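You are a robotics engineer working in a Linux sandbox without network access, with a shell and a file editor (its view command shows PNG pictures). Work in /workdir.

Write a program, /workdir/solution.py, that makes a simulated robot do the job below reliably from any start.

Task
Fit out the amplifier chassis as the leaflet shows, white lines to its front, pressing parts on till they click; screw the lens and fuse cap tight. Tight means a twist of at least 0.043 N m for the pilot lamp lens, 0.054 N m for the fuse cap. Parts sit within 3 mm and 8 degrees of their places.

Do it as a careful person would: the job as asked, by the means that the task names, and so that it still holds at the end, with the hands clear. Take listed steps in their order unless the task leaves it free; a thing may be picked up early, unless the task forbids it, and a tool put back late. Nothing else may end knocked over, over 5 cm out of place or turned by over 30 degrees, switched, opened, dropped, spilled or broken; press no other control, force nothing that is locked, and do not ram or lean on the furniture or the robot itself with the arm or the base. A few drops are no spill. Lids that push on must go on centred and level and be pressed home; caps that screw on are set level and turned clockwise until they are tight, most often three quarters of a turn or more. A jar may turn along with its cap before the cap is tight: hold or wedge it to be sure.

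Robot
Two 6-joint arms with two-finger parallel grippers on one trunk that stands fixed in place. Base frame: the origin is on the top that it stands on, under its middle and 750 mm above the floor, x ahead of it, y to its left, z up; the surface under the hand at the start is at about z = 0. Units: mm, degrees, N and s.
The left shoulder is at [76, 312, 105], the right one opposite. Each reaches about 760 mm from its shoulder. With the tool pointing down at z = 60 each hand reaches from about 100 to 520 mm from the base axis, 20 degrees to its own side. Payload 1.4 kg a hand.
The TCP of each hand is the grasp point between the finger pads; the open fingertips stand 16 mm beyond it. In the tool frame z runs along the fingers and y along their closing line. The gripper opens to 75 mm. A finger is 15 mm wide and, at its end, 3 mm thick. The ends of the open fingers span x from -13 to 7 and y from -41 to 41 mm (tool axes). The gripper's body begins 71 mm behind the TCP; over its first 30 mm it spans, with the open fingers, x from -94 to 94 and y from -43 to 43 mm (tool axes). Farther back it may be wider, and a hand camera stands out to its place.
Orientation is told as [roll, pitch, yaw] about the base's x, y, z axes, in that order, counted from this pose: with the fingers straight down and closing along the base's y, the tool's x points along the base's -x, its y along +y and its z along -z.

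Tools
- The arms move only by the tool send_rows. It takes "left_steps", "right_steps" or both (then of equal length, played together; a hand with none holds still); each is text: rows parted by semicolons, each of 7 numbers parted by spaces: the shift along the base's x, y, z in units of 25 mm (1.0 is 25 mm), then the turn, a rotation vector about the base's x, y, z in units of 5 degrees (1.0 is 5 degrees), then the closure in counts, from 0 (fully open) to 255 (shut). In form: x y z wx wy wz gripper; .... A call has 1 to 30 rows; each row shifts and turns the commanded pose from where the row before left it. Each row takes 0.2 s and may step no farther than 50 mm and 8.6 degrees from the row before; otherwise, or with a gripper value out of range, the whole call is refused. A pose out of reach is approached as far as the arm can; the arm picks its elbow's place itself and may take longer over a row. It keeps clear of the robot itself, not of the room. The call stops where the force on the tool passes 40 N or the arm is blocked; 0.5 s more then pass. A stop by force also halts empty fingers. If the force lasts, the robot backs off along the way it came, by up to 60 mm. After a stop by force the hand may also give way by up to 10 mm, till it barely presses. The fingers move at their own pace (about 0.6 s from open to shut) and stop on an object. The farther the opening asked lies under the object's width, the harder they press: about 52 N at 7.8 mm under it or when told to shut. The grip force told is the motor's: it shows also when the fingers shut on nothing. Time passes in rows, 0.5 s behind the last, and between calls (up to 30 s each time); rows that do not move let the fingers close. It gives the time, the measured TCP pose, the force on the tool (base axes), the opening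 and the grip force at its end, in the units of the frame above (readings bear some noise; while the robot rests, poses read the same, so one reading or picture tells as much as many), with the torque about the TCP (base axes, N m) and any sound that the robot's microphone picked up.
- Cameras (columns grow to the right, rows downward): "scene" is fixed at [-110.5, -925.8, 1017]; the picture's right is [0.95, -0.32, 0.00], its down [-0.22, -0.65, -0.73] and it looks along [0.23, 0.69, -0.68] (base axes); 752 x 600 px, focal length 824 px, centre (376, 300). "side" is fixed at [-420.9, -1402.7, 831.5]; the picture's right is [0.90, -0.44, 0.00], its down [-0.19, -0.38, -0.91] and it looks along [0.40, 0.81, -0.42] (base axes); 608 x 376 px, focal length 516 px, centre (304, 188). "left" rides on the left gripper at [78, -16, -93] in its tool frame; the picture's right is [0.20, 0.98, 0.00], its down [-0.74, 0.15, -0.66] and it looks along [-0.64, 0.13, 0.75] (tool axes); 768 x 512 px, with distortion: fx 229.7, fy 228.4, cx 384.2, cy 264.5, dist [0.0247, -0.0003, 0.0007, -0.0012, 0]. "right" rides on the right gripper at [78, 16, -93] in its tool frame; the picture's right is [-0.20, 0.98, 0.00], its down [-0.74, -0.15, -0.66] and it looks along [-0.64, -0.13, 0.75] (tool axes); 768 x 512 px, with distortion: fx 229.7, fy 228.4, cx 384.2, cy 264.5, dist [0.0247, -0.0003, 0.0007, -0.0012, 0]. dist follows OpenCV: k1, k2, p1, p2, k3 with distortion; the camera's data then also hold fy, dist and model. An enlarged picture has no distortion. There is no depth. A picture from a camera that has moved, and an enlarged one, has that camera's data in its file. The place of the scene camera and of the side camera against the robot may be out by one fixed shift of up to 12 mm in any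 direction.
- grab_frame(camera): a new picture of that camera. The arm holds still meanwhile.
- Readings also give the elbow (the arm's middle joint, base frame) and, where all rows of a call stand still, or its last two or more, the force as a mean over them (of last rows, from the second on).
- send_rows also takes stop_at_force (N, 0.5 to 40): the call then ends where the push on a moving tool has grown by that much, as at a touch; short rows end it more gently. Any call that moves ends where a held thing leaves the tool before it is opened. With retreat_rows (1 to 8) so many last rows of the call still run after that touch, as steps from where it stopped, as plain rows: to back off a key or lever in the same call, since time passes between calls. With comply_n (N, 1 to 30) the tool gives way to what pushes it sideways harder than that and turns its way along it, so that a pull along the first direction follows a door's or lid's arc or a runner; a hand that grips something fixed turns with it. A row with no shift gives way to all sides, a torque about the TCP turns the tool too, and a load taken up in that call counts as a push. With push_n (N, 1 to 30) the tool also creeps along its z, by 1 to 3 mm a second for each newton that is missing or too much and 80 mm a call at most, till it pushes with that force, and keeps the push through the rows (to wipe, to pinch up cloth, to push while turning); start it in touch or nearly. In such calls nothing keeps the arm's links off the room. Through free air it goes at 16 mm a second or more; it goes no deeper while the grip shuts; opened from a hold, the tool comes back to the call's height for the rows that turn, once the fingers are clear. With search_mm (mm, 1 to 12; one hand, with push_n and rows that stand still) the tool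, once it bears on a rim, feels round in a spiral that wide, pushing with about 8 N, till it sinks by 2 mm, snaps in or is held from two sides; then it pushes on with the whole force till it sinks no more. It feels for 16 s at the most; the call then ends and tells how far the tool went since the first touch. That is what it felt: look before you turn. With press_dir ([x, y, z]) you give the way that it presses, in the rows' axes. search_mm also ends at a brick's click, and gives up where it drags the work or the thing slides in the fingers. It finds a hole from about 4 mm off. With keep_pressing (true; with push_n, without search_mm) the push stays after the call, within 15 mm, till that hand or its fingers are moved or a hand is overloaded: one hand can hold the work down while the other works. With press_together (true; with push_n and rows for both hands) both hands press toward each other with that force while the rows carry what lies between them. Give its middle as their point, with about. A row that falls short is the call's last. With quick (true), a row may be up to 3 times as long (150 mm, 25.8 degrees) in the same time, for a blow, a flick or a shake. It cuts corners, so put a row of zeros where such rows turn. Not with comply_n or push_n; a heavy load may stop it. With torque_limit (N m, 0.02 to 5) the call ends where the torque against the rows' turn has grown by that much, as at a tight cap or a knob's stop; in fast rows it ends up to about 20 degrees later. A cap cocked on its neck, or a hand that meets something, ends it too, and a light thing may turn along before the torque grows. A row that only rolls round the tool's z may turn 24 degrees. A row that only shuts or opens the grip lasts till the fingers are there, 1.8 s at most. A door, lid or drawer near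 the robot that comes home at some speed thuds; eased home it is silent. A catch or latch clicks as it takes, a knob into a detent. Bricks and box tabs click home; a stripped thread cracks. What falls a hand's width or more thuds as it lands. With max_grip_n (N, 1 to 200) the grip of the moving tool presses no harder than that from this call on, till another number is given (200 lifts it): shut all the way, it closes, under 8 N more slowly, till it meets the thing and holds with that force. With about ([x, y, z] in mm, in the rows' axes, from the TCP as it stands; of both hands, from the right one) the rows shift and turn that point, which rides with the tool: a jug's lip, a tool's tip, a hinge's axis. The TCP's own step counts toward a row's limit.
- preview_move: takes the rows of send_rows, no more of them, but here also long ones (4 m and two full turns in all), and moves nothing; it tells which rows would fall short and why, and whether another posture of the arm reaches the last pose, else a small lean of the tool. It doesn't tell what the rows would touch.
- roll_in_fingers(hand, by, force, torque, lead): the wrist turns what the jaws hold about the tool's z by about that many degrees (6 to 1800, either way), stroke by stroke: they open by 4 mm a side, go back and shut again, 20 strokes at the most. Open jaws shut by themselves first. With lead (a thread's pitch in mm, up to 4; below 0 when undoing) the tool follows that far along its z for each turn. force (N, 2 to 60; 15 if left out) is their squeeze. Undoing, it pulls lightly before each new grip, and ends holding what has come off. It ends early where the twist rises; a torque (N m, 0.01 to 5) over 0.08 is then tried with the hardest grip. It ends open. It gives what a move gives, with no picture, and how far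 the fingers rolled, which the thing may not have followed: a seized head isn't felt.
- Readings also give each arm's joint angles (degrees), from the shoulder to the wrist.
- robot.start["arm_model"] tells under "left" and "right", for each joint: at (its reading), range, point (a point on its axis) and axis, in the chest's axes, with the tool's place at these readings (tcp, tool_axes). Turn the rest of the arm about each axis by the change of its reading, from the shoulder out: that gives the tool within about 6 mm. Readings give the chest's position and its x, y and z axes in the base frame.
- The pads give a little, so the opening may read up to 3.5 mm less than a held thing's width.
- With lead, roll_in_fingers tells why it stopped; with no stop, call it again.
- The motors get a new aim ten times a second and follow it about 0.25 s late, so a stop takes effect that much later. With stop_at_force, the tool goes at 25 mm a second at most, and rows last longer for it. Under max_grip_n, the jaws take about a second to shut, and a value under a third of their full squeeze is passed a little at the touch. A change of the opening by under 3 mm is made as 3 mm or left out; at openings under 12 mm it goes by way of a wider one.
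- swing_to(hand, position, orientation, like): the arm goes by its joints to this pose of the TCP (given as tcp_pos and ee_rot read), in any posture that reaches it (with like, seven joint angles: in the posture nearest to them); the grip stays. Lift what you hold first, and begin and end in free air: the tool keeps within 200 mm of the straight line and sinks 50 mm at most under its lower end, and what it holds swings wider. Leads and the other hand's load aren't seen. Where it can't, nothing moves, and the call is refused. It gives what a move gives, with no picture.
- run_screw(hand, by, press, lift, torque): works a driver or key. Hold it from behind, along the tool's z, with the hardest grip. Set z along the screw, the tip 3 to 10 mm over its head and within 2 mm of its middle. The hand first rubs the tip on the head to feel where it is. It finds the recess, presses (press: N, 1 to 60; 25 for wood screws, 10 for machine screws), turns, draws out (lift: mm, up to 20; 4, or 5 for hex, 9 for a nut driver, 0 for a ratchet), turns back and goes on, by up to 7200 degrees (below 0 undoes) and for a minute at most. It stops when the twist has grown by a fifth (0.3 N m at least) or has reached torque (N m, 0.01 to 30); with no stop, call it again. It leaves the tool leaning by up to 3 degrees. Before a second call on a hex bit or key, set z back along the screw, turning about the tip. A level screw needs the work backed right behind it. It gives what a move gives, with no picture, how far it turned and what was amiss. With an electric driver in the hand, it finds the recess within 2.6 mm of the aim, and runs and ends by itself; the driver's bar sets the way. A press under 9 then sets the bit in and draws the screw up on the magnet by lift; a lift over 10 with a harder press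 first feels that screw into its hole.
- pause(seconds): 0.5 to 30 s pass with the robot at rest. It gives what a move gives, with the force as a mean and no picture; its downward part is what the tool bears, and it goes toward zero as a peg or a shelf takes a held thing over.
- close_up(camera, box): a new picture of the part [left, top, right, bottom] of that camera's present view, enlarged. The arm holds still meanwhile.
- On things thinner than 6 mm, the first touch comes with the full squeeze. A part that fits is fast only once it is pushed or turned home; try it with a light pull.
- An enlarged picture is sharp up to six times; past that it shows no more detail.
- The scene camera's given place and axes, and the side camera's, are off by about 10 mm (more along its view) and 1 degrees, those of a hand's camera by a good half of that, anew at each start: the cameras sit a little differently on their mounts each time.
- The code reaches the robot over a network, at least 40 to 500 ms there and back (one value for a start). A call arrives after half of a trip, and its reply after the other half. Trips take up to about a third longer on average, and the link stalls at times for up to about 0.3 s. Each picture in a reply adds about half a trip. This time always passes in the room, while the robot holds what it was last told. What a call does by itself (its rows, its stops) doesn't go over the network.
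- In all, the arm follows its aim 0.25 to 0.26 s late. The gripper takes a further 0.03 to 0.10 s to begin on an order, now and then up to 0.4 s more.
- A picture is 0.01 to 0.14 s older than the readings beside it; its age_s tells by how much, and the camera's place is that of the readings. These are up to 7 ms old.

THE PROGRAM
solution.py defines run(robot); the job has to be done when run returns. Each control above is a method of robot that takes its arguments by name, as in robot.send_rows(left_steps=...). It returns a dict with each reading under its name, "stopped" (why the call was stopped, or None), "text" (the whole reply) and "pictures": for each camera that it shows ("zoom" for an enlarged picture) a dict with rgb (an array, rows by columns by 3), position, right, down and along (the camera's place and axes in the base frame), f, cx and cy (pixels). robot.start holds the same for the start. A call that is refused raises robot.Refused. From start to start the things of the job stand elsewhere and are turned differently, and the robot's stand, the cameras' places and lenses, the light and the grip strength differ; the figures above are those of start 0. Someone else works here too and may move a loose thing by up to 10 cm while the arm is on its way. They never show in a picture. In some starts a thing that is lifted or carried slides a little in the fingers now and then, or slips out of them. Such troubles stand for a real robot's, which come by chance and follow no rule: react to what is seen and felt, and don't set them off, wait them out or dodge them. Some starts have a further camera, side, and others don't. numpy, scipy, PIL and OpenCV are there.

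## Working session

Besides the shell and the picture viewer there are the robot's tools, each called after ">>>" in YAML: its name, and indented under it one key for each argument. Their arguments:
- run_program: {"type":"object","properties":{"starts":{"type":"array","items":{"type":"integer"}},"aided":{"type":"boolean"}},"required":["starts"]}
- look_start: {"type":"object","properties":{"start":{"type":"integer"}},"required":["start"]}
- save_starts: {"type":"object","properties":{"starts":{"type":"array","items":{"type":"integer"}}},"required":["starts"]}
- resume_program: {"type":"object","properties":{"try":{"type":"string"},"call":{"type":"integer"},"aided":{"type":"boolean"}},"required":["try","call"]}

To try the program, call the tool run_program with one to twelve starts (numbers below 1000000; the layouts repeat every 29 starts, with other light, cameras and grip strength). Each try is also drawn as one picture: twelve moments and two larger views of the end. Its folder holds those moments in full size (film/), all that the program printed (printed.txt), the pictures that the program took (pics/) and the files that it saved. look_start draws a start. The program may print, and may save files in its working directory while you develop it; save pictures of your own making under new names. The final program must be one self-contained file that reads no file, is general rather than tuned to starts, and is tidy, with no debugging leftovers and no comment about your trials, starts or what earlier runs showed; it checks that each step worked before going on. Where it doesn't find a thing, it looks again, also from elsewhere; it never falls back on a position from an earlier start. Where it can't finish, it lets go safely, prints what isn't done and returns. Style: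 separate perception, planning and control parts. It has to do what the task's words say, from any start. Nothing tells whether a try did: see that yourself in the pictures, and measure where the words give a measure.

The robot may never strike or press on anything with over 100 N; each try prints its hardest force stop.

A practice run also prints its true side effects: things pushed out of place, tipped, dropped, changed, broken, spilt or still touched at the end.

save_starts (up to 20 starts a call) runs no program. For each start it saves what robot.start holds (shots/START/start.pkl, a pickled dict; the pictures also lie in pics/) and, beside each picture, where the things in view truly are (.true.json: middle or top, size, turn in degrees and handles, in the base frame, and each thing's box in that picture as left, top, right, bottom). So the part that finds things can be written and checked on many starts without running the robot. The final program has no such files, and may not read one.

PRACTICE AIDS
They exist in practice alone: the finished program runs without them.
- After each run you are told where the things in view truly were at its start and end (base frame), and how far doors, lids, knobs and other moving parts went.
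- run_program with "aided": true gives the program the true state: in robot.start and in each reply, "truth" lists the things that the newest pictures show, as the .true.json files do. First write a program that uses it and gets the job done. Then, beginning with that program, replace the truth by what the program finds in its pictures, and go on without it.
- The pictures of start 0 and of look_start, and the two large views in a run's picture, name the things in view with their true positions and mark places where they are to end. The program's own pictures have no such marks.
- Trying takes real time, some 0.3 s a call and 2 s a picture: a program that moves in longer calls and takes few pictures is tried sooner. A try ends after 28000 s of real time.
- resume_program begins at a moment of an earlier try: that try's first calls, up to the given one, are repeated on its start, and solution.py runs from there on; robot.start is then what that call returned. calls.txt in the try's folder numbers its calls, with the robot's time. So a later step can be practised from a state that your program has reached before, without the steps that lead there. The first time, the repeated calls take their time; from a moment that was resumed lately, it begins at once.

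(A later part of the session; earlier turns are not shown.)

View /workdir/v/m1.png

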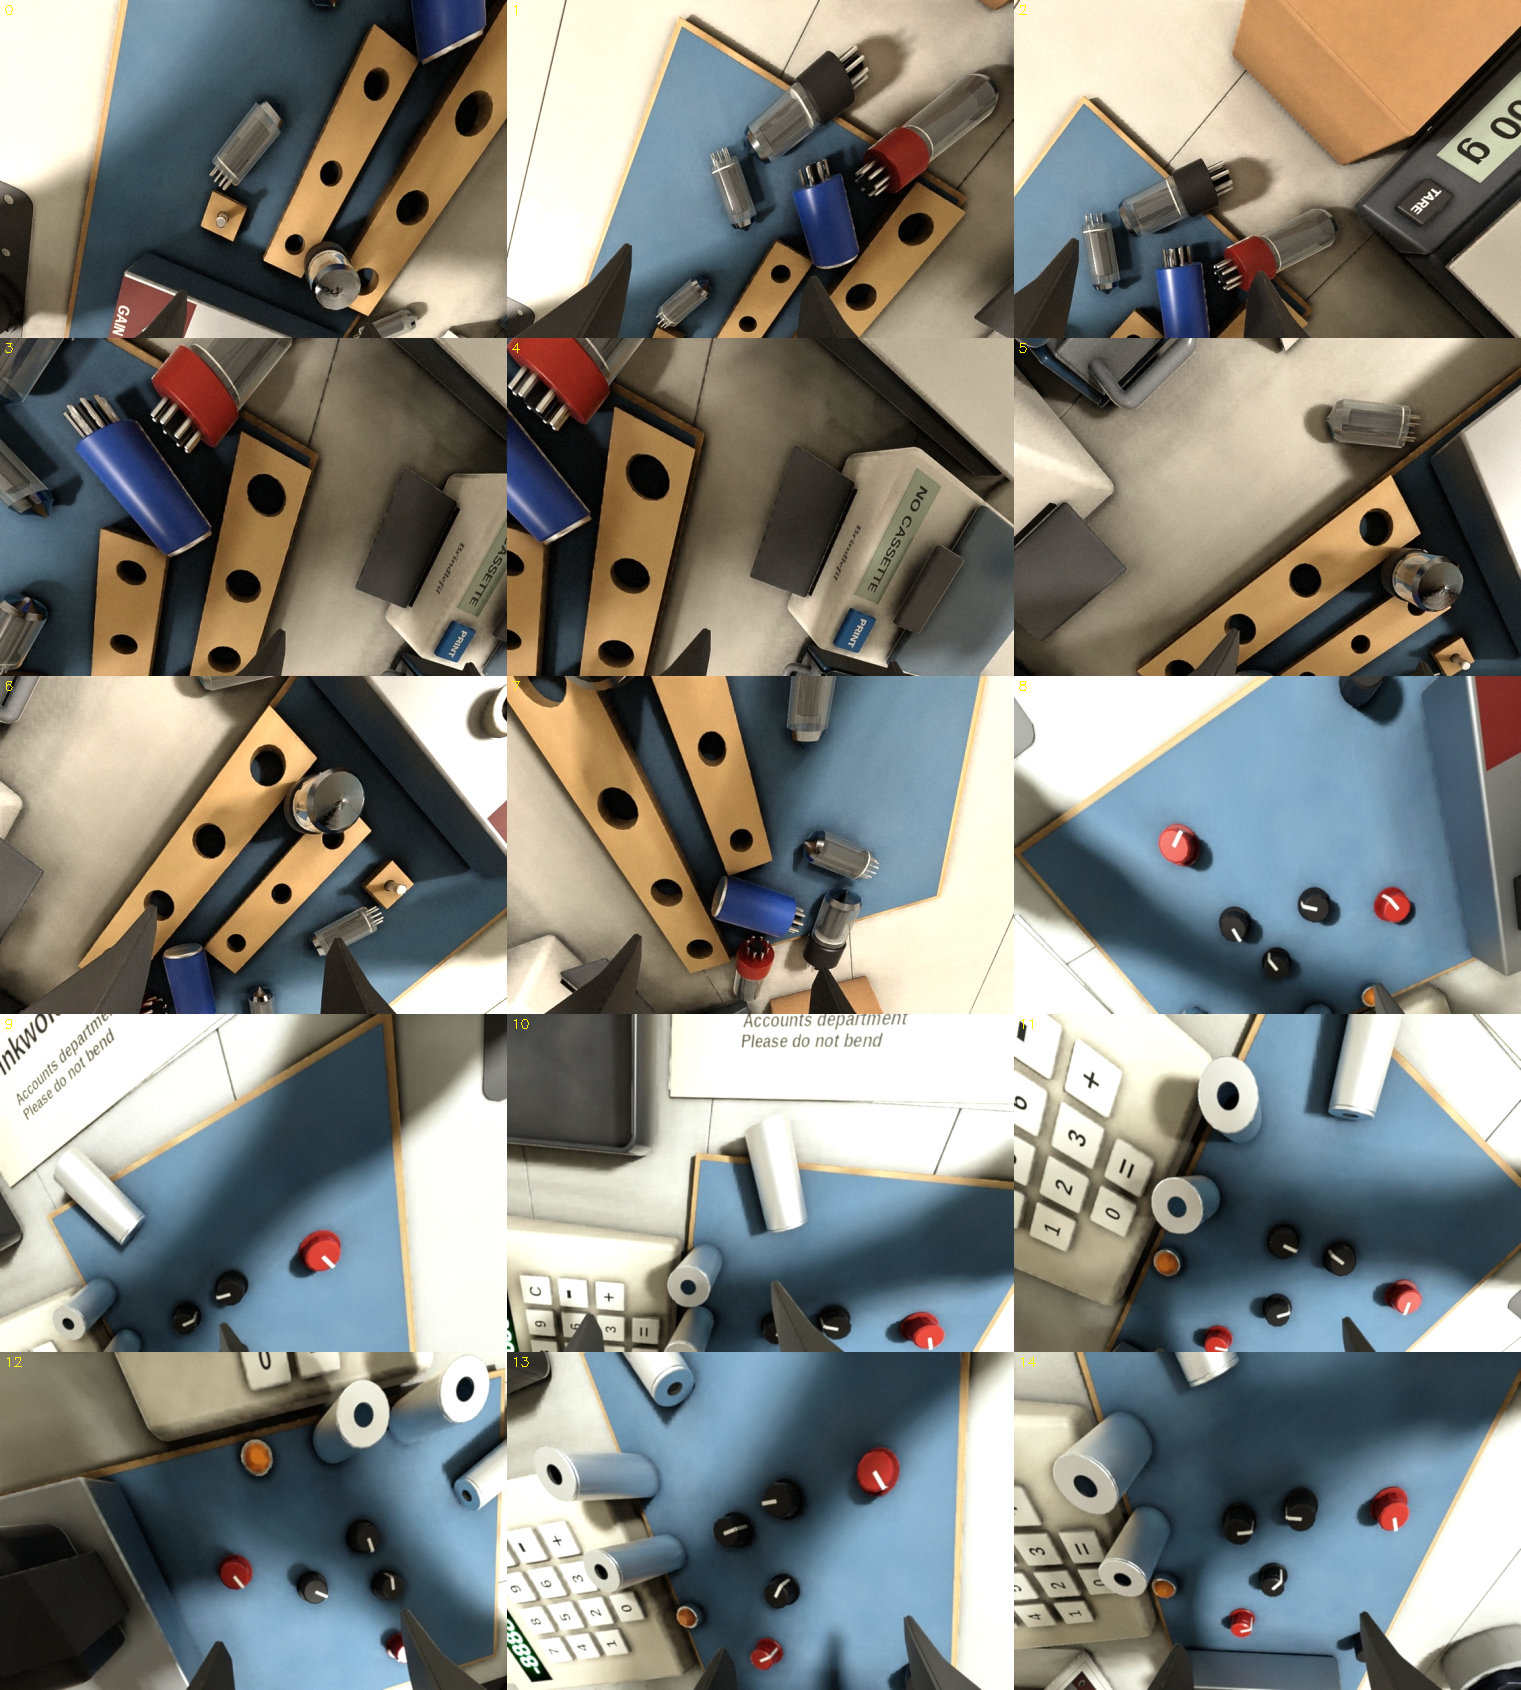

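>>> run_program:
  starts: [0,1,2,3,4,5,6,7,8,10,11,12]
  aided: true

```text
start 0: the program did not end by itself; ended at 193 s after 85 calls; force stops 0; side effects: none; picture: runs/011_start0/film.png
truly, at the start (base frame, mm): mains fuse middle [217.0, 347.0, 25.0], turned -90.0 degrees; power tube middle [416.0, 348.0, 16.0], turned -5.0 degrees; power tube middle [417.0, 586.0, 16.0], turned -165.0 degrees; rectifier tube middle [275.0, 530.0, 25.0], turned 125.0 degrees; filter capacitor middle [216.0, 414.0, 25.0], turned 41.0 degrees; preamp tube middle [270.0, 452.0, 42.0], turned -90.0 degrees; preamp tube middle [206.0, 528.0, 19.0], turned -173.0 degrees; preamp tube middle [216.0, 473.0, 19.0], turned -31.0 degrees; tube shield middle [227.0, -267.0, 21.0], turned -52.0 degrees; tube shield middle [339.0, -287.0, 41.0], turned -90.0 degrees; tube shield middle [339.0, -339.0, 41.0], turned -90.0 degrees; fuse cap middle [166.0, -270.0, 22.0], turned 172.0 degrees; pilot lamp lens middle [232.0, -184.0, 17.0], turned 0.0 degrees; amplifier knob middle [327.0, -145.0, 18.0], turned -45.0 degrees; amplifier knob middle [329.0, -224.0, 18.0], turned -97.0 degrees; amplifier knob middle [276.0, -243.0, 18.0], turned -80.0 degrees
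truly, at the end (base frame, mm): power tube middle [416.0, 348.0, 16.0], turned -5.0 degrees; power tube middle [417.0, 586.0, 16.0], turned -165.0 degrees; rectifier tube middle [275.0, 530.0, 25.0], turned 125.0 degrees; filter capacitor middle [216.0, 414.0, 25.0], turned 41.0 degrees; preamp tube middle [270.0, 452.0, 42.0], turned -90.0 degrees; preamp tube middle [206.0, 528.0, 19.0], turned -173.0 degrees; preamp tube middle [216.0, 473.0, 19.0], turned -31.0 degrees; tube shield middle [227.0, -267.0, 21.0], turned -52.0 degrees; tube shield middle [339.0, -287.0, 41.0], turned -90.0 degrees; tube shield middle [339.0, -339.0, 41.0], turned -90.0 degrees; fuse cap middle [166.0, -270.0, 22.0], turned 172.0 degrees; pilot lamp lens middle [232.0, -184.0, 17.0], turned 0.0 degrees; amplifier knob middle [327.0, -145.0, 18.0], turned -45.0 degrees; amplifier knob middle [329.0, -224.0, 18.0], turned -97.0 degrees; amplifier knob middle [276.0, -243.0, 18.0], turned -80.0 degrees; amplifier knob middle [274.0, -322.0, 18.0], turned -15.0 degrees

start 1: the program ran to its end; ended at 256 s after 104 calls; force stops 0; side effects: none; picture: runs/011_start1/film.png
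truly, at the start (base frame, mm): mains fuse middle [217.0, 447.0, 25.0], turned -90.0 degrees; power tube middle [295.0, 509.0, 49.0], turned -126.0 degrees; power tube middle [331.0, 451.0, 51.0], turned -120.0 degrees; rectifier tube middle [288.0, 590.0, 53.0], turned 134.0 degrees; filter capacitor middle [277.0, 728.0, 16.0], turned -87.0 degrees; preamp tube middle [221.0, 623.0, 19.0], turned 156.0 degrees; preamp tube middle [196.0, 553.0, 19.0], turned -146.0 degrees; preamp tube middle [355.0, 695.0, 10.0], turned 80.0 degrees; tube shield middle [334.0, -151.0, 21.0], turned -172.0 degrees; tube shield middle [280.0, -143.0, 21.0], turned -95.0 degrees; tube shield middle [168.0, -179.0, 21.0], turned -9.0 degrees; fuse cap middle [211.0, -68.0, 22.0], turned -177.0 degrees; pilot lamp lens middle [339.0, -84.0, 17.0], turned -90.0 degrees; amplifier knob middle [265.0, -71.0, 18.0], turned -28.0 degrees; amplifier knob middle [224.0, -108.0, 18.0], turned 91.0 degrees; amplifier knob middle [258.0, -193.0, 18.0], turned 93.0 degrees
truly, at the end (base frame, mm): mains fuse middle [217.0, 447.0, 25.0], turned -90.0 degrees; power tube middle [295.0, 509.0, 49.0], turned -126.0 degrees; power tube middle [331.0, 451.0, 51.0], turned -120.0 degrees; rectifier tube middle [288.0, 590.0, 53.0], turned 134.0 degrees; filter capacitor middle [277.0, 728.0, 16.0], turned -87.0 degrees; preamp tube middle [221.0, 623.0, 19.0], turned 156.0 degrees; preamp tube middle [196.0, 553.0, 19.0], turned -146.0 degrees; preamp tube middle [355.0, 695.0, 10.0], turned 80.0 degrees; tube shield middle [334.0, -151.0, 21.0], turned -172.0 degrees; tube shield middle [280.0, -143.0, 21.0], turned -95.0 degrees; tube shield middle [168.0, -179.0, 21.0], turned -9.0 degrees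; fuse cap middle [211.0, -68.0, 22.0], turned -177.0 degrees; pilot lamp lens middle [339.0, -84.0, 17.0], turned -90.0 degrees; amplifier knob middle [265.0, -71.0, 18.0], turned -28.0 degrees; amplifier knob middle [224.0, -108.0, 18.0], turned 91.0 degrees; amplifier knob middle [258.0, -193.0, 18.0], turned 93.0 degrees
wall 929

start 2: the program ran to its end; ended at 248 s after 104 calls; force stops 0; side effects: none; picture: runs/011_start2/film.png
truly, at the start (base frame, mm): mains fuse middle [217.0, 347.0, 25.0], turned -90.0 degrees; power tube middle [331.0, 467.0, 51.0], turned -65.0 degrees; power tube middle [296.0, 342.0, 49.0], turned 168.0 degrees; rectifier tube middle [228.0, 401.0, 24.0], turned -39.0 degrees; filter capacitor middle [331.0, 409.0, 46.0], turned -110.0 degrees; preamp tube middle [229.0, 548.0, 19.0], turned -21.0 degrees; preamp tube middle [271.0, 538.0, 19.0], turned -115.0 degrees; preamp tube middle [208.0, 496.0, 19.0], turned 61.0 degrees; tube shield middle [339.0, -235.0, 41.0], turned -90.0 degrees; tube shield middle [231.0, -280.0, 21.0], turned -165.0 degrees; tube shield middle [206.0, -186.0, 21.0], turned 169.0 degrees; fuse cap middle [193.0, -134.0, 22.0], turned -48.0 degrees; pilot lamp lens middle [339.0, -184.0, 17.0], turned -90.0 degrees; amplifier knob middle [276.0, -147.0, 18.0], turned -70.0 degrees; amplifier knob middle [257.0, -197.0, 18.0], turned -62.0 degrees; amplifier knob middle [276.0, -243.0, 18.0], turned -80.0 degrees
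truly, at the end (base frame, mm): mains fuse middle [217.0, 347.0, 25.0], turned -90.0 degrees; power tube middle [331.0, 467.0, 51.0], turned -65.0 degrees; power tube middle [296.0, 342.0, 49.0], turned 168.0 degrees; rectifier tube middle [228.0, 401.0, 24.0], turned -39.0 degrees; filter capacitor middle [331.0, 409.0, 46.0], turned -110.0 degrees; preamp tube middle [229.0, 548.0, 19.0], turned -21.0 degrees; preamp tube middle [271.0, 538.0, 19.0], turned -115.0 degrees; preamp tube middle [208.0, 496.0, 19.0], turned 61.0 degrees; tube shield middle [339.0, -235.0, 41.0], turned -90.0 degrees; tube shield middle [231.0, -280.0, 21.0], turned -165.0 degrees; tube shield middle [206.0, -186.0, 21.0], turned 169.0 degrees; fuse cap middle [193.0, -134.0, 22.0], turned -48.0 degrees; pilot lamp lens middle [339.0, -184.0, 17.0], turned -90.0 degrees; amplifier knob middle [276.0, -147.0, 18.0], turned -70.0 degrees; amplifier knob middle [257.0, -197.0, 18.0], turned -62.0 degrees; amplifier knob middle [276.0, -243.0, 18.0], turned -80.0 degrees
wall 924

start 3: the program ran to its end; ended at 260 s after 105 calls; force stops 0; side effects: none; picture: runs/011_start3/film.png
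truly, at the start (base frame, mm): mains fuse middle [216.0, 446.0, 25.0], turned -93.0 degrees; power tube middle [388.0, 678.0, 16.0], turned 38.0 degrees; power tube middle [331.0, 451.0, 51.0], turned -120.0 degrees; rectifier tube middle [211.0, 551.0, 25.0], turned 125.0 degrees; filter capacitor middle [220.0, 614.0, 25.0], turned 141.0 degrees; preamp tube middle [282.0, 601.0, 19.0], turned -131.0 degrees; preamp tube middle [299.0, 645.0, 19.0], turned 168.0 degrees; preamp tube middle [225.0, 496.0, 19.0], turned 86.0 degrees; tube shield middle [219.0, -156.0, 21.0], turned -75.0 degrees; tube shield middle [339.0, -187.0, 41.0], turned -90.0 degrees; tube shield middle [351.0, -260.0, 21.0], turned -169.0 degrees; fuse cap middle [184.0, -27.0, 22.0], turned 23.0 degrees; pilot lamp lens middle [321.0, -41.0, 17.0], turned 91.0 degrees; amplifier knob middle [282.0, -73.0, 18.0], turned 143.0 degrees; amplifier knob middle [231.0, -88.0, 18.0], turned 48.0 degrees; amplifier knob middle [276.0, -143.0, 18.0], turned -80.0 degrees
truly, at the end (base frame, mm): mains fuse middle [216.0, 446.0, 25.0], turned -93.0 degrees; power tube middle [388.0, 678.0, 16.0], turned 38.0 degrees; power tube middle [331.0, 451.0, 51.0], turned -120.0 degrees; rectifier tube middle [211.0, 551.0, 25.0], turned 125.0 degrees; filter capacitor middle [220.0, 614.0, 25.0], turned 141.0 degrees; preamp tube middle [282.0, 601.0, 19.0], turned -131.0 degrees; preamp tube middle [299.0, 645.0, 19.0], turned 168.0 degrees; preamp tube middle [225.0, 496.0, 19.0], turned 86.0 degrees; tube shield middle [219.0, -156.0, 21.0], turned -75.0 degrees; tube shield middle [339.0, -187.0, 41.0], turned -90.0 degrees; tube shield middle [351.0, -260.0, 21.0], turned -169.0 degrees; fuse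 cap middle [184.0, -27.0, 22.0], turned 23.0 degrees; pilot lamp lens middle [321.0, -41.0, 17.0], turned 91.0 degrees; amplifier knob middle [282.0, -73.0, 18.0], turned 143.0 degrees; amplifier knob middle [231.0, -88.0, 18.0], turned 48.0 degrees; amplifier knob middle [276.0, -143.0, 18.0], turned -80.0 degrees
wall 927

start 4: the program did not end by itself; ended at 74 s after 61 calls; force stops 0; side effects: none; picture: runs/011_start4/film.png
truly, at the start (base frame, mm): power tube middle [276.0, 634.0, 24.0], turned 122.0 degrees; power tube middle [331.0, 451.0, 51.0], turned -120.0 degrees; rectifier tube middle [210.0, 726.0, 16.0], turned -83.0 degrees; filter capacitor middle [331.0, 509.0, 46.0], turned -110.0 degrees; preamp tube middle [230.0, 588.0, 19.0], turned -89.0 degrees; preamp tube middle [209.0, 539.0, 19.0], turned 18.0 degrees; preamp tube middle [333.0, 679.0, 10.0], turned 114.0 degrees; tube shield middle [339.0, -135.0, 41.0], turned -90.0 degrees; tube shield middle [305.0, -186.0, 21.0], turned 151.0 degrees; tube shield middle [215.0, -110.0, 21.0], turned -35.0 degrees; fuse cap middle [348.0, -235.0, 22.0], turned 16.0 degrees; pilot lamp lens middle [312.0, -29.0, 17.0], turned -22.0 degrees; amplifier knob middle [231.0, -42.0, 18.0], turned 150.0 degrees; amplifier knob middle [276.0, -95.0, 18.0], turned -125.0 degrees; amplifier knob middle [276.0, -143.0, 18.0], turned -80.0 degrees; amplifier knob middle [239.0, -201.0, 18.0], turned 78.0 degrees
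truly, at the end (base frame, mm): power tube middle [276.0, 634.0, 24.0], turned 122.0 degrees; power tube middle [331.0, 451.0, 51.0], turned -120.0 degrees; rectifier tube middle [210.0, 726.0, 16.0], turned -83.0 degrees; filter capacitor middle [331.0, 509.0, 46.0], turned -110.0 degrees; preamp tube middle [230.0, 588.0, 19.0], turned -89.0 degrees; preamp tube middle [333.0, 679.0, 10.0], turned 114.0 degrees; tube shield middle [339.0, -135.0, 41.0], turned -90.0 degrees; tube shield middle [305.0, -186.0, 21.0], turned 151.0 degrees; tube shield middle [215.0, -110.0, 21.0], turned -35.0 degrees; fuse cap middle [348.0, -235.0, 22.0], turned 16.0 degrees; pilot lamp lens middle [312.0, -29.0, 17.0], turned -22.0 degrees; amplifier knob middle [231.0, -42.0, 18.0], turned 150.0 degrees; amplifier knob middle [276.0, -95.0, 18.0], turned -125.0 degrees; amplifier knob middle [276.0, -143.0, 18.0], turned -80.0 degrees; amplifier knob middle [239.0, -201.0, 18.0], turned 78.0 degrees; amplifier knob middle [158.0, -159.0, 18.0], turned -27.0 degrees

start 5: the program did not end by itself; ended at 93 s after 61 calls; force stops 0; side effects: none; picture: runs/011_start5/film.png
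truly, at the start (base frame, mm): power tube middle [283.0, 622.0, 24.0], turned -143.0 degrees; power tube middle [296.0, 441.0, 49.0], turned -17.0 degrees; rectifier tube middle [420.0, 685.0, 15.0], turned -165.0 degrees; filter capacitor middle [428.0, 552.0, 16.0], turned 178.0 degrees; preamp tube middle [241.0, 595.0, 19.0], turned -19.0 degrees; preamp tube middle [203.0, 527.0, 19.0], turned -116.0 degrees; preamp tube middle [221.0, 646.0, 19.0], turned 118.0 degrees; tube shield middle [339.0, -135.0, 41.0], turned -90.0 degrees; tube shield middle [327.0, -195.0, 21.0], turned -6.0 degrees; tube shield middle [152.0, -195.0, 21.0], turned -59.0 degrees; fuse cap middle [138.0, 93.0, 22.0], turned -142.0 degrees; pilot lamp lens middle [325.0, -29.0, 17.0], turned -62.0 degrees; amplifier knob middle [222.0, -89.0, 18.0], turned -125.0 degrees; amplifier knob middle [333.0, -81.0, 18.0], turned 85.0 degrees; amplifier knob middle [276.0, -143.0, 18.0], turned -80.0 degrees; amplifier knob middle [257.0, -192.0, 18.0], turned 58.0 degrees
truly, at the end (base frame, mm): power tube middle [283.0, 622.0, 24.0], turned -143.0 degrees; power tube middle [296.0, 441.0, 49.0], turned -17.0 degrees; rectifier tube middle [420.0, 685.0, 15.0], turned -165.0 degrees; filter capacitor middle [428.0, 552.0, 16.0], turned 178.0 degrees; preamp tube middle [241.0, 595.0, 19.0], turned -19.0 degrees; preamp tube middle [203.0, 527.0, 19.0], turned -116.0 degrees; preamp tube middle [221.0, 646.0, 19.0], turned 118.0 degrees; tube shield middle [339.0, -135.0, 41.0], turned -90.0 degrees; tube shield middle [327.0, -195.0, 21.0], turned -6.0 degrees; tube shield middle [152.0, -195.0, 21.0], turned -59.0 degrees; fuse cap middle [138.0, 93.0, 22.0], turned -142.0 degrees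; pilot lamp lens middle [325.0, -29.0, 17.0], turned -62.0 degrees; amplifier knob middle [222.0, -89.0, 18.0], turned -125.0 degrees; amplifier knob middle [333.0, -81.0, 18.0], turned 85.0 degrees; amplifier knob middle [276.0, -143.0, 18.0], turned -80.0 degrees; amplifier knob middle [257.0, -192.0, 18.0], turned 58.0 degrees

start 6: the program did not end by itself; ended at 132 s after 61 calls; force stops 0; side effects: none; picture: runs/011_start6/film.png
truly, at the start (base frame, mm): mains fuse middle [217.0, 447.0, 25.0], turned -90.0 degrees; power tube middle [413.0, 653.0, 15.0], turned 18.0 degrees; power tube middle [331.0, 451.0, 51.0], turned -120.0 degrees; rectifier tube middle [252.0, 623.0, 25.0], turned -41.0 degrees; filter capacitor middle [225.0, 537.0, 25.0], turned -17.0 degrees; preamp tube middle [270.0, 552.0, 42.0], turned -90.0 degrees; preamp tube middle [270.0, 502.0, 42.0], turned -90.0 degrees; preamp tube middle [270.0, 452.0, 42.0], turned -90.0 degrees; tube shield middle [290.0, -192.0, 21.0], turned 89.0 degrees; tube shield middle [339.0, -187.0, 41.0], turned -90.0 degrees; tube shield middle [284.0, -241.0, 21.0], turned -12.0 degrees; fuse cap middle [136.0, 14.0, 22.0], turned -135.0 degrees; pilot lamp lens middle [312.0, -25.0, 17.0], turned -46.0 degrees; amplifier knob middle [256.0, -29.0, 18.0], turned 167.0 degrees; amplifier knob middle [279.0, -75.0, 18.0], turned -71.0 degrees; amplifier knob middle [286.0, -144.0, 18.0], turned -42.0 degrees
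truly, at the end (base frame, mm): mains fuse middle [217.0, 447.0, 25.0], turned -90.0 degrees; power tube middle [413.0, 653.0, 15.0], turned 18.0 degrees; power tube middle [331.0, 451.0, 51.0], turned -120.0 degrees; rectifier tube middle [252.0, 623.0, 25.0], turned -41.0 degrees; filter capacitor middle [225.0, 537.0, 25.0], turned -17.0 degrees; preamp tube middle [270.0, 552.0, 42.0], turned -90.0 degrees; preamp tube middle [270.0, 502.0, 42.0], turned -90.0 degrees; preamp tube middle [270.0, 452.0, 42.0], turned -90.0 degrees; tube shield middle [290.0, -192.0, 21.0], turned 89.0 degrees; tube shield middle [339.0, -187.0, 41.0], turned -90.0 degrees; tube shield middle [284.0, -241.0, 21.0], turned -12.0 degrees; fuse cap middle [136.0, 14.0, 22.0], turned -135.0 degrees; pilot lamp lens middle [312.0, -25.0, 17.0], turned -46.0 degrees; amplifier knob middle [256.0, -29.0, 18.0], turned 167.0 degrees; amplifier knob middle [279.0, -75.0, 18.0], turned -71.0 degrees; amplifier knob middle [286.0, -144.0, 18.0], turned -42.0 degrees

start 7: the program ran to its end; ended at 280 s after 104 calls; force stops 0; side effects: none; picture: runs/011_start7/film.png
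truly, at the start (base frame, mm): mains fuse middle [217.0, 297.0, 25.0], turned -90.0 degrees; power tube middle [191.0, 394.0, 24.0], turned 96.0 degrees; power tube middle [331.0, 301.0, 51.0], turned -120.0 degrees; rectifier tube middle [331.0, 475.0, 56.0], turned -75.0 degrees; filter capacitor middle [246.0, 488.0, 25.0], turned -36.0 degrees; preamp tube middle [208.0, 423.0, 19.0], turned -90.0 degrees; preamp tube middle [212.0, 334.0, 19.0], turned -145.0 degrees; preamp tube middle [270.0, 302.0, 42.0], turned -90.0 degrees; tube shield middle [339.0, -285.0, 41.0], turned -90.0 degrees; tube shield middle [339.0, -337.0, 41.0], turned -90.0 degrees; tube shield middle [207.0, -296.0, 21.0], turned 17.0 degrees; fuse cap middle [169.0, -242.0, 22.0], turned 139.0 degrees; pilot lamp lens middle [339.0, -234.0, 17.0], turned -90.0 degrees; amplifier knob middle [244.0, -197.0, 18.0], turned 147.0 degrees; amplifier knob middle [318.0, -196.0, 18.0], turned 171.0 degrees; amplifier knob middle [276.0, -293.0, 18.0], turned -80.0 degrees
truly, at the end (base frame, mm): mains fuse middle [217.0, 297.0, 25.0], turned -90.0 degrees; power tube middle [191.0, 394.0, 24.0], turned 96.0 degrees; power tube middle [331.0, 301.0, 51.0], turned -120.0 degrees; rectifier tube middle [331.0, 475.0, 56.0], turned -75.0 degrees; filter capacitor middle [246.0, 488.0, 25.0], turned -36.0 degrees; preamp tube middle [208.0, 423.0, 19.0], turned -90.0 degrees; preamp tube middle [212.0, 334.0, 19.0], turned -145.0 degrees; preamp tube middle [270.0, 302.0, 42.0], turned -90.0 degrees; tube shield middle [339.0, -285.0, 41.0], turned -90.0 degrees; tube shield middle [339.0, -337.0, 41.0], turned -90.0 degrees; tube shield middle [207.0, -296.0, 21.0], turned 17.0 degrees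; fuse cap middle [169.0, -242.0, 22.0], turned 139.0 degrees; pilot lamp lens middle [339.0, -234.0, 17.0], turned -90.0 degrees; amplifier knob middle [244.0, -197.0, 18.0], turned 147.0 degrees; amplifier knob middle [318.0, -196.0, 18.0], turned 171.0 degrees; amplifier knob middle [276.0, -293.0, 18.0], turned -80.0 degrees
wall 961

start 8: the program did not end by itself; ended at 86 s after 61 calls; force stops 0; side effects: none; picture: runs/011_start8/film.png
truly, at the start (base frame, mm): mains fuse middle [217.0, 347.0, 25.0], turned -90.0 degrees; power tube middle [250.0, 491.0, 24.0], turned 72.0 degrees; power tube middle [331.0, 351.0, 51.0], turned -120.0 degrees; rectifier tube middle [329.0, 615.0, 16.0], turned 114.0 degrees; filter capacitor middle [331.0, 409.0, 46.0], turned -110.0 degrees; preamp tube middle [254.0, 533.0, 19.0], turned -63.0 degrees; preamp tube middle [201.0, 435.0, 19.0], turned -175.0 degrees; preamp tube middle [231.0, 401.0, 19.0], turned 156.0 degrees; tube shield middle [228.0, -277.0, 21.0], turned 66.0 degrees; tube shield middle [339.0, -287.0, 41.0], turned -90.0 degrees; tube shield middle [339.0, -339.0, 41.0], turned -90.0 degrees; fuse cap middle [208.0, -206.0, 22.0], turned 67.0 degrees; pilot lamp lens middle [227.0, -126.0, 17.0], turned -121.0 degrees; amplifier knob middle [334.0, -212.0, 18.0], turned -93.0 degrees; amplifier knob middle [272.0, -176.0, 18.0], turned -146.0 degrees; amplifier knob middle [298.0, -258.0, 18.0], turned -37.0 degrees
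truly, at the end (base frame, mm): mains fuse middle [217.0, 347.0, 25.0], turned -90.0 degrees; power tube middle [250.0, 491.0, 24.0], turned 72.0 degrees; power tube middle [331.0, 351.0, 51.0], turned -120.0 degrees; rectifier tube middle [329.0, 615.0, 16.0], turned 114.0 degrees; filter capacitor middle [331.0, 409.0, 46.0], turned -110.0 degrees; preamp tube middle [254.0, 533.0, 19.0], turned -63.0 degrees; preamp tube middle [201.0, 435.0, 19.0], turned -175.0 degrees; preamp tube middle [231.0, 401.0, 19.0], turned 156.0 degrees; tube shield middle [228.0, -277.0, 21.0], turned 66.0 degrees; tube shield middle [339.0, -287.0, 41.0], turned -90.0 degrees; tube shield middle [339.0, -339.0, 41.0], turned -90.0 degrees; fuse cap middle [208.0, -206.0, 22.0], turned 67.0 degrees; pilot lamp lens middle [227.0, -126.0, 17.0], turned -121.0 degrees; amplifier knob middle [334.0, -212.0, 18.0], turned -93.0 degrees; amplifier knob middle [272.0, -176.0, 18.0], turned -146.0 degrees; amplifier knob middle [298.0, -258.0, 18.0], turned -37.0 degrees

start 10: the program ran to its end; ended at 248 s after 104 calls; force stops 0; side effects: none; picture: runs/011_start10/film.png
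truly, at the start (base frame, mm): mains fuse middle [217.0, 347.0, 25.0], turned -90.0 degrees; power tube middle [284.0, 613.0, 16.0], turned -121.0 degrees; power tube middle [380.0, 480.0, 16.0], turned 13.0 degrees; rectifier tube middle [202.0, 455.0, 24.0], turned 63.0 degrees; filter capacitor middle [229.0, 399.0, 25.0], turned -32.0 degrees; preamp tube middle [287.0, 507.0, 19.0], turned 178.0 degrees; preamp tube middle [236.0, 512.0, 19.0], turned -70.0 degrees; preamp tube middle [270.0, 352.0, 42.0], turned -90.0 degrees; tube shield middle [232.0, -259.0, 21.0], turned -171.0 degrees; tube shield middle [339.0, -287.0, 41.0], turned -90.0 degrees; tube shield middle [339.0, -339.0, 41.0], turned -90.0 degrees; pilot lamp lens middle [339.0, -184.0, 17.0], turned -90.0 degrees; amplifier knob middle [307.0, -139.0, 18.0], turned 155.0 degrees; amplifier knob middle [275.0, -219.0, 18.0], turned 175.0 degrees; amplifier knob middle [320.0, -241.0, 18.0], turned 159.0 degrees; amplifier knob middle [275.0, -326.0, 18.0], turned -168.0 degrees
truly, at the end (base frame, mm): power tube middle [284.0, 613.0, 16.0], turned -121.0 degrees; power tube middle [380.0, 480.0, 16.0], turned 13.0 degrees; rectifier tube middle [202.0, 455.0, 24.0], turned 63.0 degrees; filter capacitor middle [229.0, 399.0, 25.0], turned -32.0 degrees; preamp tube middle [287.0, 507.0, 19.0], turned 178.0 degrees; preamp tube middle [236.0, 512.0, 19.0], turned -70.0 degrees; preamp tube middle [270.0, 352.0, 42.0], turned -90.0 degrees; tube shield middle [232.0, -259.0, 21.0], turned -171.0 degrees; tube shield middle [339.0, -287.0, 41.0], turned -90.0 degrees; tube shield middle [339.0, -339.0, 41.0], turned -90.0 degrees; fuse cap middle [135.0, -11.0, 22.0], turned -58.0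 degrees; pilot lamp lens middle [339.0, -184.0, 17.0], turned -90.0 degrees; amplifier knob middle [307.0, -139.0, 18.0], turned 155.0 degrees; amplifier knob middle [275.0, -219.0, 18.0], turned 175.0 degrees; amplifier knob middle [320.0, -241.0, 18.0], turned 159.0 degrees; amplifier knob middle [275.0, -326.0, 18.0], turned -168.0 degrees
wall 921

start 11: the program did not end by itself; ended at 62 s after 55 calls; force stops 0; side effects: none; picture: runs/011_start11/film.png
truly, at the start (base frame, mm): mains fuse middle [217.0, 397.0, 25.0], turned -90.0 degrees; power tube middle [331.0, 517.0, 51.0], turned -65.0 degrees; power tube middle [331.0, 401.0, 51.0], turned -120.0 degrees; rectifier tube middle [281.0, 585.0, 25.0], turned 175.0 degrees; filter capacitor middle [331.0, 459.0, 46.0], turned -110.0 degrees; preamp tube middle [233.0, 521.0, 19.0], turned 164.0 degrees; preamp tube middle [231.0, 577.0, 19.0], turned 152.0 degrees; preamp tube middle [210.0, 431.0, 19.0], turned -73.0 degrees; tube shield middle [339.0, -185.0, 41.0], turned -90.0 degrees; tube shield middle [339.0, -237.0, 41.0], turned -90.0 degrees; tube shield middle [182.0, -311.0, 22.0], turned -3.0 degrees; fuse cap middle [217.0, -87.0, 22.0], turned -90.0 degrees; pilot lamp lens middle [329.0, -79.0, 17.0], turned -112.0 degrees; amplifier knob middle [276.0, -97.0, 18.0], turned -70.0 degrees; amplifier knob middle [225.0, -149.0, 18.0], turned 92.0 degrees; amplifier knob middle [276.0, -193.0, 18.0], turned -80.0 degrees
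truly, at the end (base frame, mm): power tube middle [331.0, 517.0, 51.0], turned -65.0 degrees; power tube middle [331.0, 401.0, 51.0], turned -120.0 degrees; rectifier tube middle [281.0, 585.0, 25.0], turned 175.0 degrees; filter capacitor middle [331.0, 459.0, 46.0], turned -110.0 degrees; preamp tube middle [231.0, 577.0, 19.0], turned 152.0 degrees; preamp tube middle [210.0, 431.0, 19.0], turned -73.0 degrees; tube shield middle [339.0, -185.0, 41.0], turned -90.0 degrees; tube shield middle [339.0, -237.0, 41.0], turned -90.0 degrees; tube shield middle [182.0, -311.0, 22.0], turned -3.0 degrees; fuse cap middle [217.0, -87.0, 22.0], turned -90.0 degrees; pilot lamp lens middle [329.0, -79.0, 17.0], turned -112.0 degrees; amplifier knob middle [276.0, -97.0, 18.0], turned -70.0 degrees; amplifier knob middle [225.0, -149.0, 18.0], turned 92.0 degrees; amplifier knob middle [276.0, -193.0, 18.0], turned -80.0 degrees; amplifier knob middle [236.0, -280.0, 18.0], turned 92.0 degrees; amplifier knob middle [168.0, -204.0, 18.0], turned 14.0 degrees

start 12: the program did not end by itself; ended at 190 s after 85 calls; force stops 0; side effects: none; picture: runs/011_start12/film.png
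truly, at the start (base frame, mm): mains fuse middle [217.0, 447.0, 25.0], turned -90.0 degrees; power tube middle [331.0, 567.0, 51.0], turned -65.0 degrees; power tube middle [331.0, 451.0, 51.0], turned -120.0 degrees; rectifier tube middle [331.0, 625.0, 56.0], turned -75.0 degrees; filter capacitor middle [331.0, 509.0, 46.0], turned -110.0 degrees; preamp tube middle [226.0, 545.0, 19.0], turned -34.0 degrees; preamp tube middle [238.0, 499.0, 19.0], turned -171.0 degrees; preamp tube middle [223.0, 642.0, 19.0], turned -95.0 degrees; tube shield middle [339.0, -135.0, 41.0], turned -90.0 degrees; tube shield middle [339.0, -187.0, 41.0], turned -90.0 degrees; tube shield middle [219.0, -268.0, 20.0], turned -8.0 degrees; fuse cap middle [210.0, -222.0, 22.0], turned 25.0 degrees; amplifier knob middle [292.0, -33.0, 18.0], turned 35.0 degrees; amplifier knob middle [239.0, -101.0, 18.0], turned -29.0 degrees; amplifier knob middle [276.0, -143.0, 18.0], turned -80.0 degrees; amplifier knob middle [232.0, -152.0, 18.0], turned -149.0 degrees
truly, at the end (base frame, mm): power tube middle [331.0, 567.0, 51.0], turned -65.0 degrees; power tube middle [331.0, 451.0, 51.0], turned -120.0 degrees; rectifier tube middle [331.0, 625.0, 56.0], turned -75.0 degrees; filter capacitor middle [331.0, 509.0, 46.0], turned -110.0 degrees; preamp tube middle [226.0, 545.0, 19.0], turned -34.0 degrees; preamp tube middle [238.0, 499.0, 19.0], turned -171.0 degrees; preamp tube middle [223.0, 642.0, 19.0], turned -95.0 degrees; tube shield middle [339.0, -135.0, 41.0], turned -90.0 degrees; tube shield middle [339.0, -187.0, 41.0], turned -90.0 degrees; tube shield middle [219.0, -268.0, 20.0], turned -8.0 degrees; fuse cap middle [210.0, -222.0, 22.0], turned 25.0 degrees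; pilot lamp lens middle [339.0, -84.0, 17.0], turned -90.0 degrees; amplifier knob middle [292.0, -33.0, 18.0], turned 35.0 degrees; amplifier knob middle [239.0, -101.0, 18.0], turned -29.0 degrees; amplifier knob middle [276.0, -143.0, 18.0], turned -80.0 degrees; amplifier knob middle [232.0, -152.0, 18.0], turned -149.0 degrees
```

```bash
cd /workdir; for s in 0 4 11; do echo == $s; cat runs/011_start$s/printed.txt | tail -5; tail -2 runs/011_start$s/log.txt; ls runs/011_start$s; done; dmesg 2>/dev/null | tail -5; cat /sys/fs/cgroup/memory.events /sys/fs/cgroup/memory.max /sys/fs/cgroup/memory.peak 2>/dev/null; free -m; nproc; cat runs/011_start1/log.txt | cut -c1-150 | head -20
```

```text
== 0
4 [ -60. -310.   15.] [ -55.1 -319.4  242.5] [ -1.6  -5.8 108.2  80.7 -18.   29.5] True 55 0.93 6.1 184.1
5 [ -60. -430.   15.] [ -49.9 -419.9  243.8] [ 28.8 -15.8 114.   78.3  19.8 -45.1] False 45 0.67 8.3 191.0
calls.txt
film
film.png
log.txt
pics
printed.txt
solution.py
== 4
15 [-100.    0.   10.] [-97.8   5.  259. ] [  6.2 -20.3 121.3  81.5  21.5 -38.5] True 103 0.89 8.3 66.4
[ -0.1  -0.1   0.3   0.1  -1.2  -0.4   0.    0.1   0.    0.5   0.8   0.4   0.1   2.1 -81.7  -1.8  -0.   -1.   -0.3  -1.3   1.3  -5.1  -0.    0.2  -0.5]
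calls.txt
film
film.png
log.txt
pics
printed.txt
solution.py
== 11
13 [  0. 360.  15.] [ -0.9 461.2 222. ] [ 40.9  16.4  78.9  82.5   9.3 100.1] True 178 0.62 9.3 56.6
14 [30.  0. 70.] [ 33.   38.8 258.8] [  6.5  -5.7 110.   77.1  19.9 -68.5] True 202 0.72 7.5 61.4
calls.txt
film
film.png
log.txt
pics
printed.txt
solution.py
               total        used        free      shared  buff/cache   available
Mem:            3984         351        3563          13         289        3633
Swap:              0           0           0
2
left found [ -8.4 -86.3   1.9]
0 [  0. 120.  59.] [  1.  123.9 275.7] [-26.8  -7.  103.5  81.1  -8.4  66.7] True 218 0.78 9.4 12.6
1 [-20. 280.  20.] [-11.1 280.4 262.5] [ 70.9   4.3  99.   72.   19.8 -45.8] True 266 0.72 10.6 19.8
2 [ 0. 60. 59.] [  3.8 128.2 262.5] [-25.3 -15.9 107.4  80.1   5.2  82.1] True 239 0.71 10.8 27.4
3 [-30. 180.  59.] [ 10.9 182.  263.4] [-12.6  -7.  108.2  82.2  -8.2  81.3] True 231 0.78 5.0 30.1
4 [-40. 290.  15.] [-37.3 290.  258.1] [ 15.5  -5.2 113.1  83.6 -16.6  92.3] True 203 0.77 5.6 32.8
5 [-40. 410.  15.] [-42.2 410.7 259.3] [ 39.6   4.2 102.   61.7 -15.2 104.8] True 79 0.91 5.2 35.6
tips True
6 [  0. 510.  10.] [-14.5 431.  250. ] [ 39.   20.   92.   72.6 -29.1 100.4] False 0 0 5.0 38.7
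7 [ 60. 430.  15.] [ 54.5 431.2 267.4] [ 34.4  13.8  85.5  62.2  -3.7 112.8] True 107 0.79 6.5 42.0
8 [130. 460.  10.] [ 73.5 436.1 262.6] [ 33.6  17.   82.5  60.9  -3.1 112.6] True 103 0.82 5.4 44.0
9 [130. 300.  10.] [ 86.  302.3 264.2] [ 57.4  23.   78.5  83.4  20.2 -58.9] True 321 0.59 10.5 51.1
10 [ 50. 290.  15.] [ 53.4 291.6 260.8] [ 58.8  23.6  78.1  84.   20.3 -43.1] True 236 0.75 130.4 53.2
11 [  0. 360.  15.] [-106.9  358.3  232.5] [61.9 23.9 70.1 81.9  9.7 34.1] True 223 0.7 7.7 56.9
12 [  0. 360.  15.] [  0.4 253.2 232.4] [ 45.9  17.6  78.7  77.5  -6.5 -10.6] True 198 0.77 6.9 61.0
13 [  0. 360.  15.] [-25.4 442.9 242.7] [45.3 22.4 70.3 80.5  7.7 92. ] True 187 0.82 21.2 66.6
14 [30.  0. 70.] [ 32.8  42.  274.5] [ 18.2  -0.1 104.6  82.6  20.1 -53.1] True 212 0.8 19.9 86.3
15 [-100.    0.   10.] [-99.   -1.1 266.3] [  5.2 -19.6 120.6  82.2  21.4 -37.2] True 101 0.87 6.5 90.2
[ -0.1  -0.3   0.2  -0.5  -1.4  -2.9   0.    0.1  -0.    0.5   0.9   0.5   0.   -1.4 -80.1  -2.   -0.1  -1.   -0.3   3.6  -3.2  -9.4   0.1   0.1  -1. 
right found [  0.5 -71.9   1.2]
```

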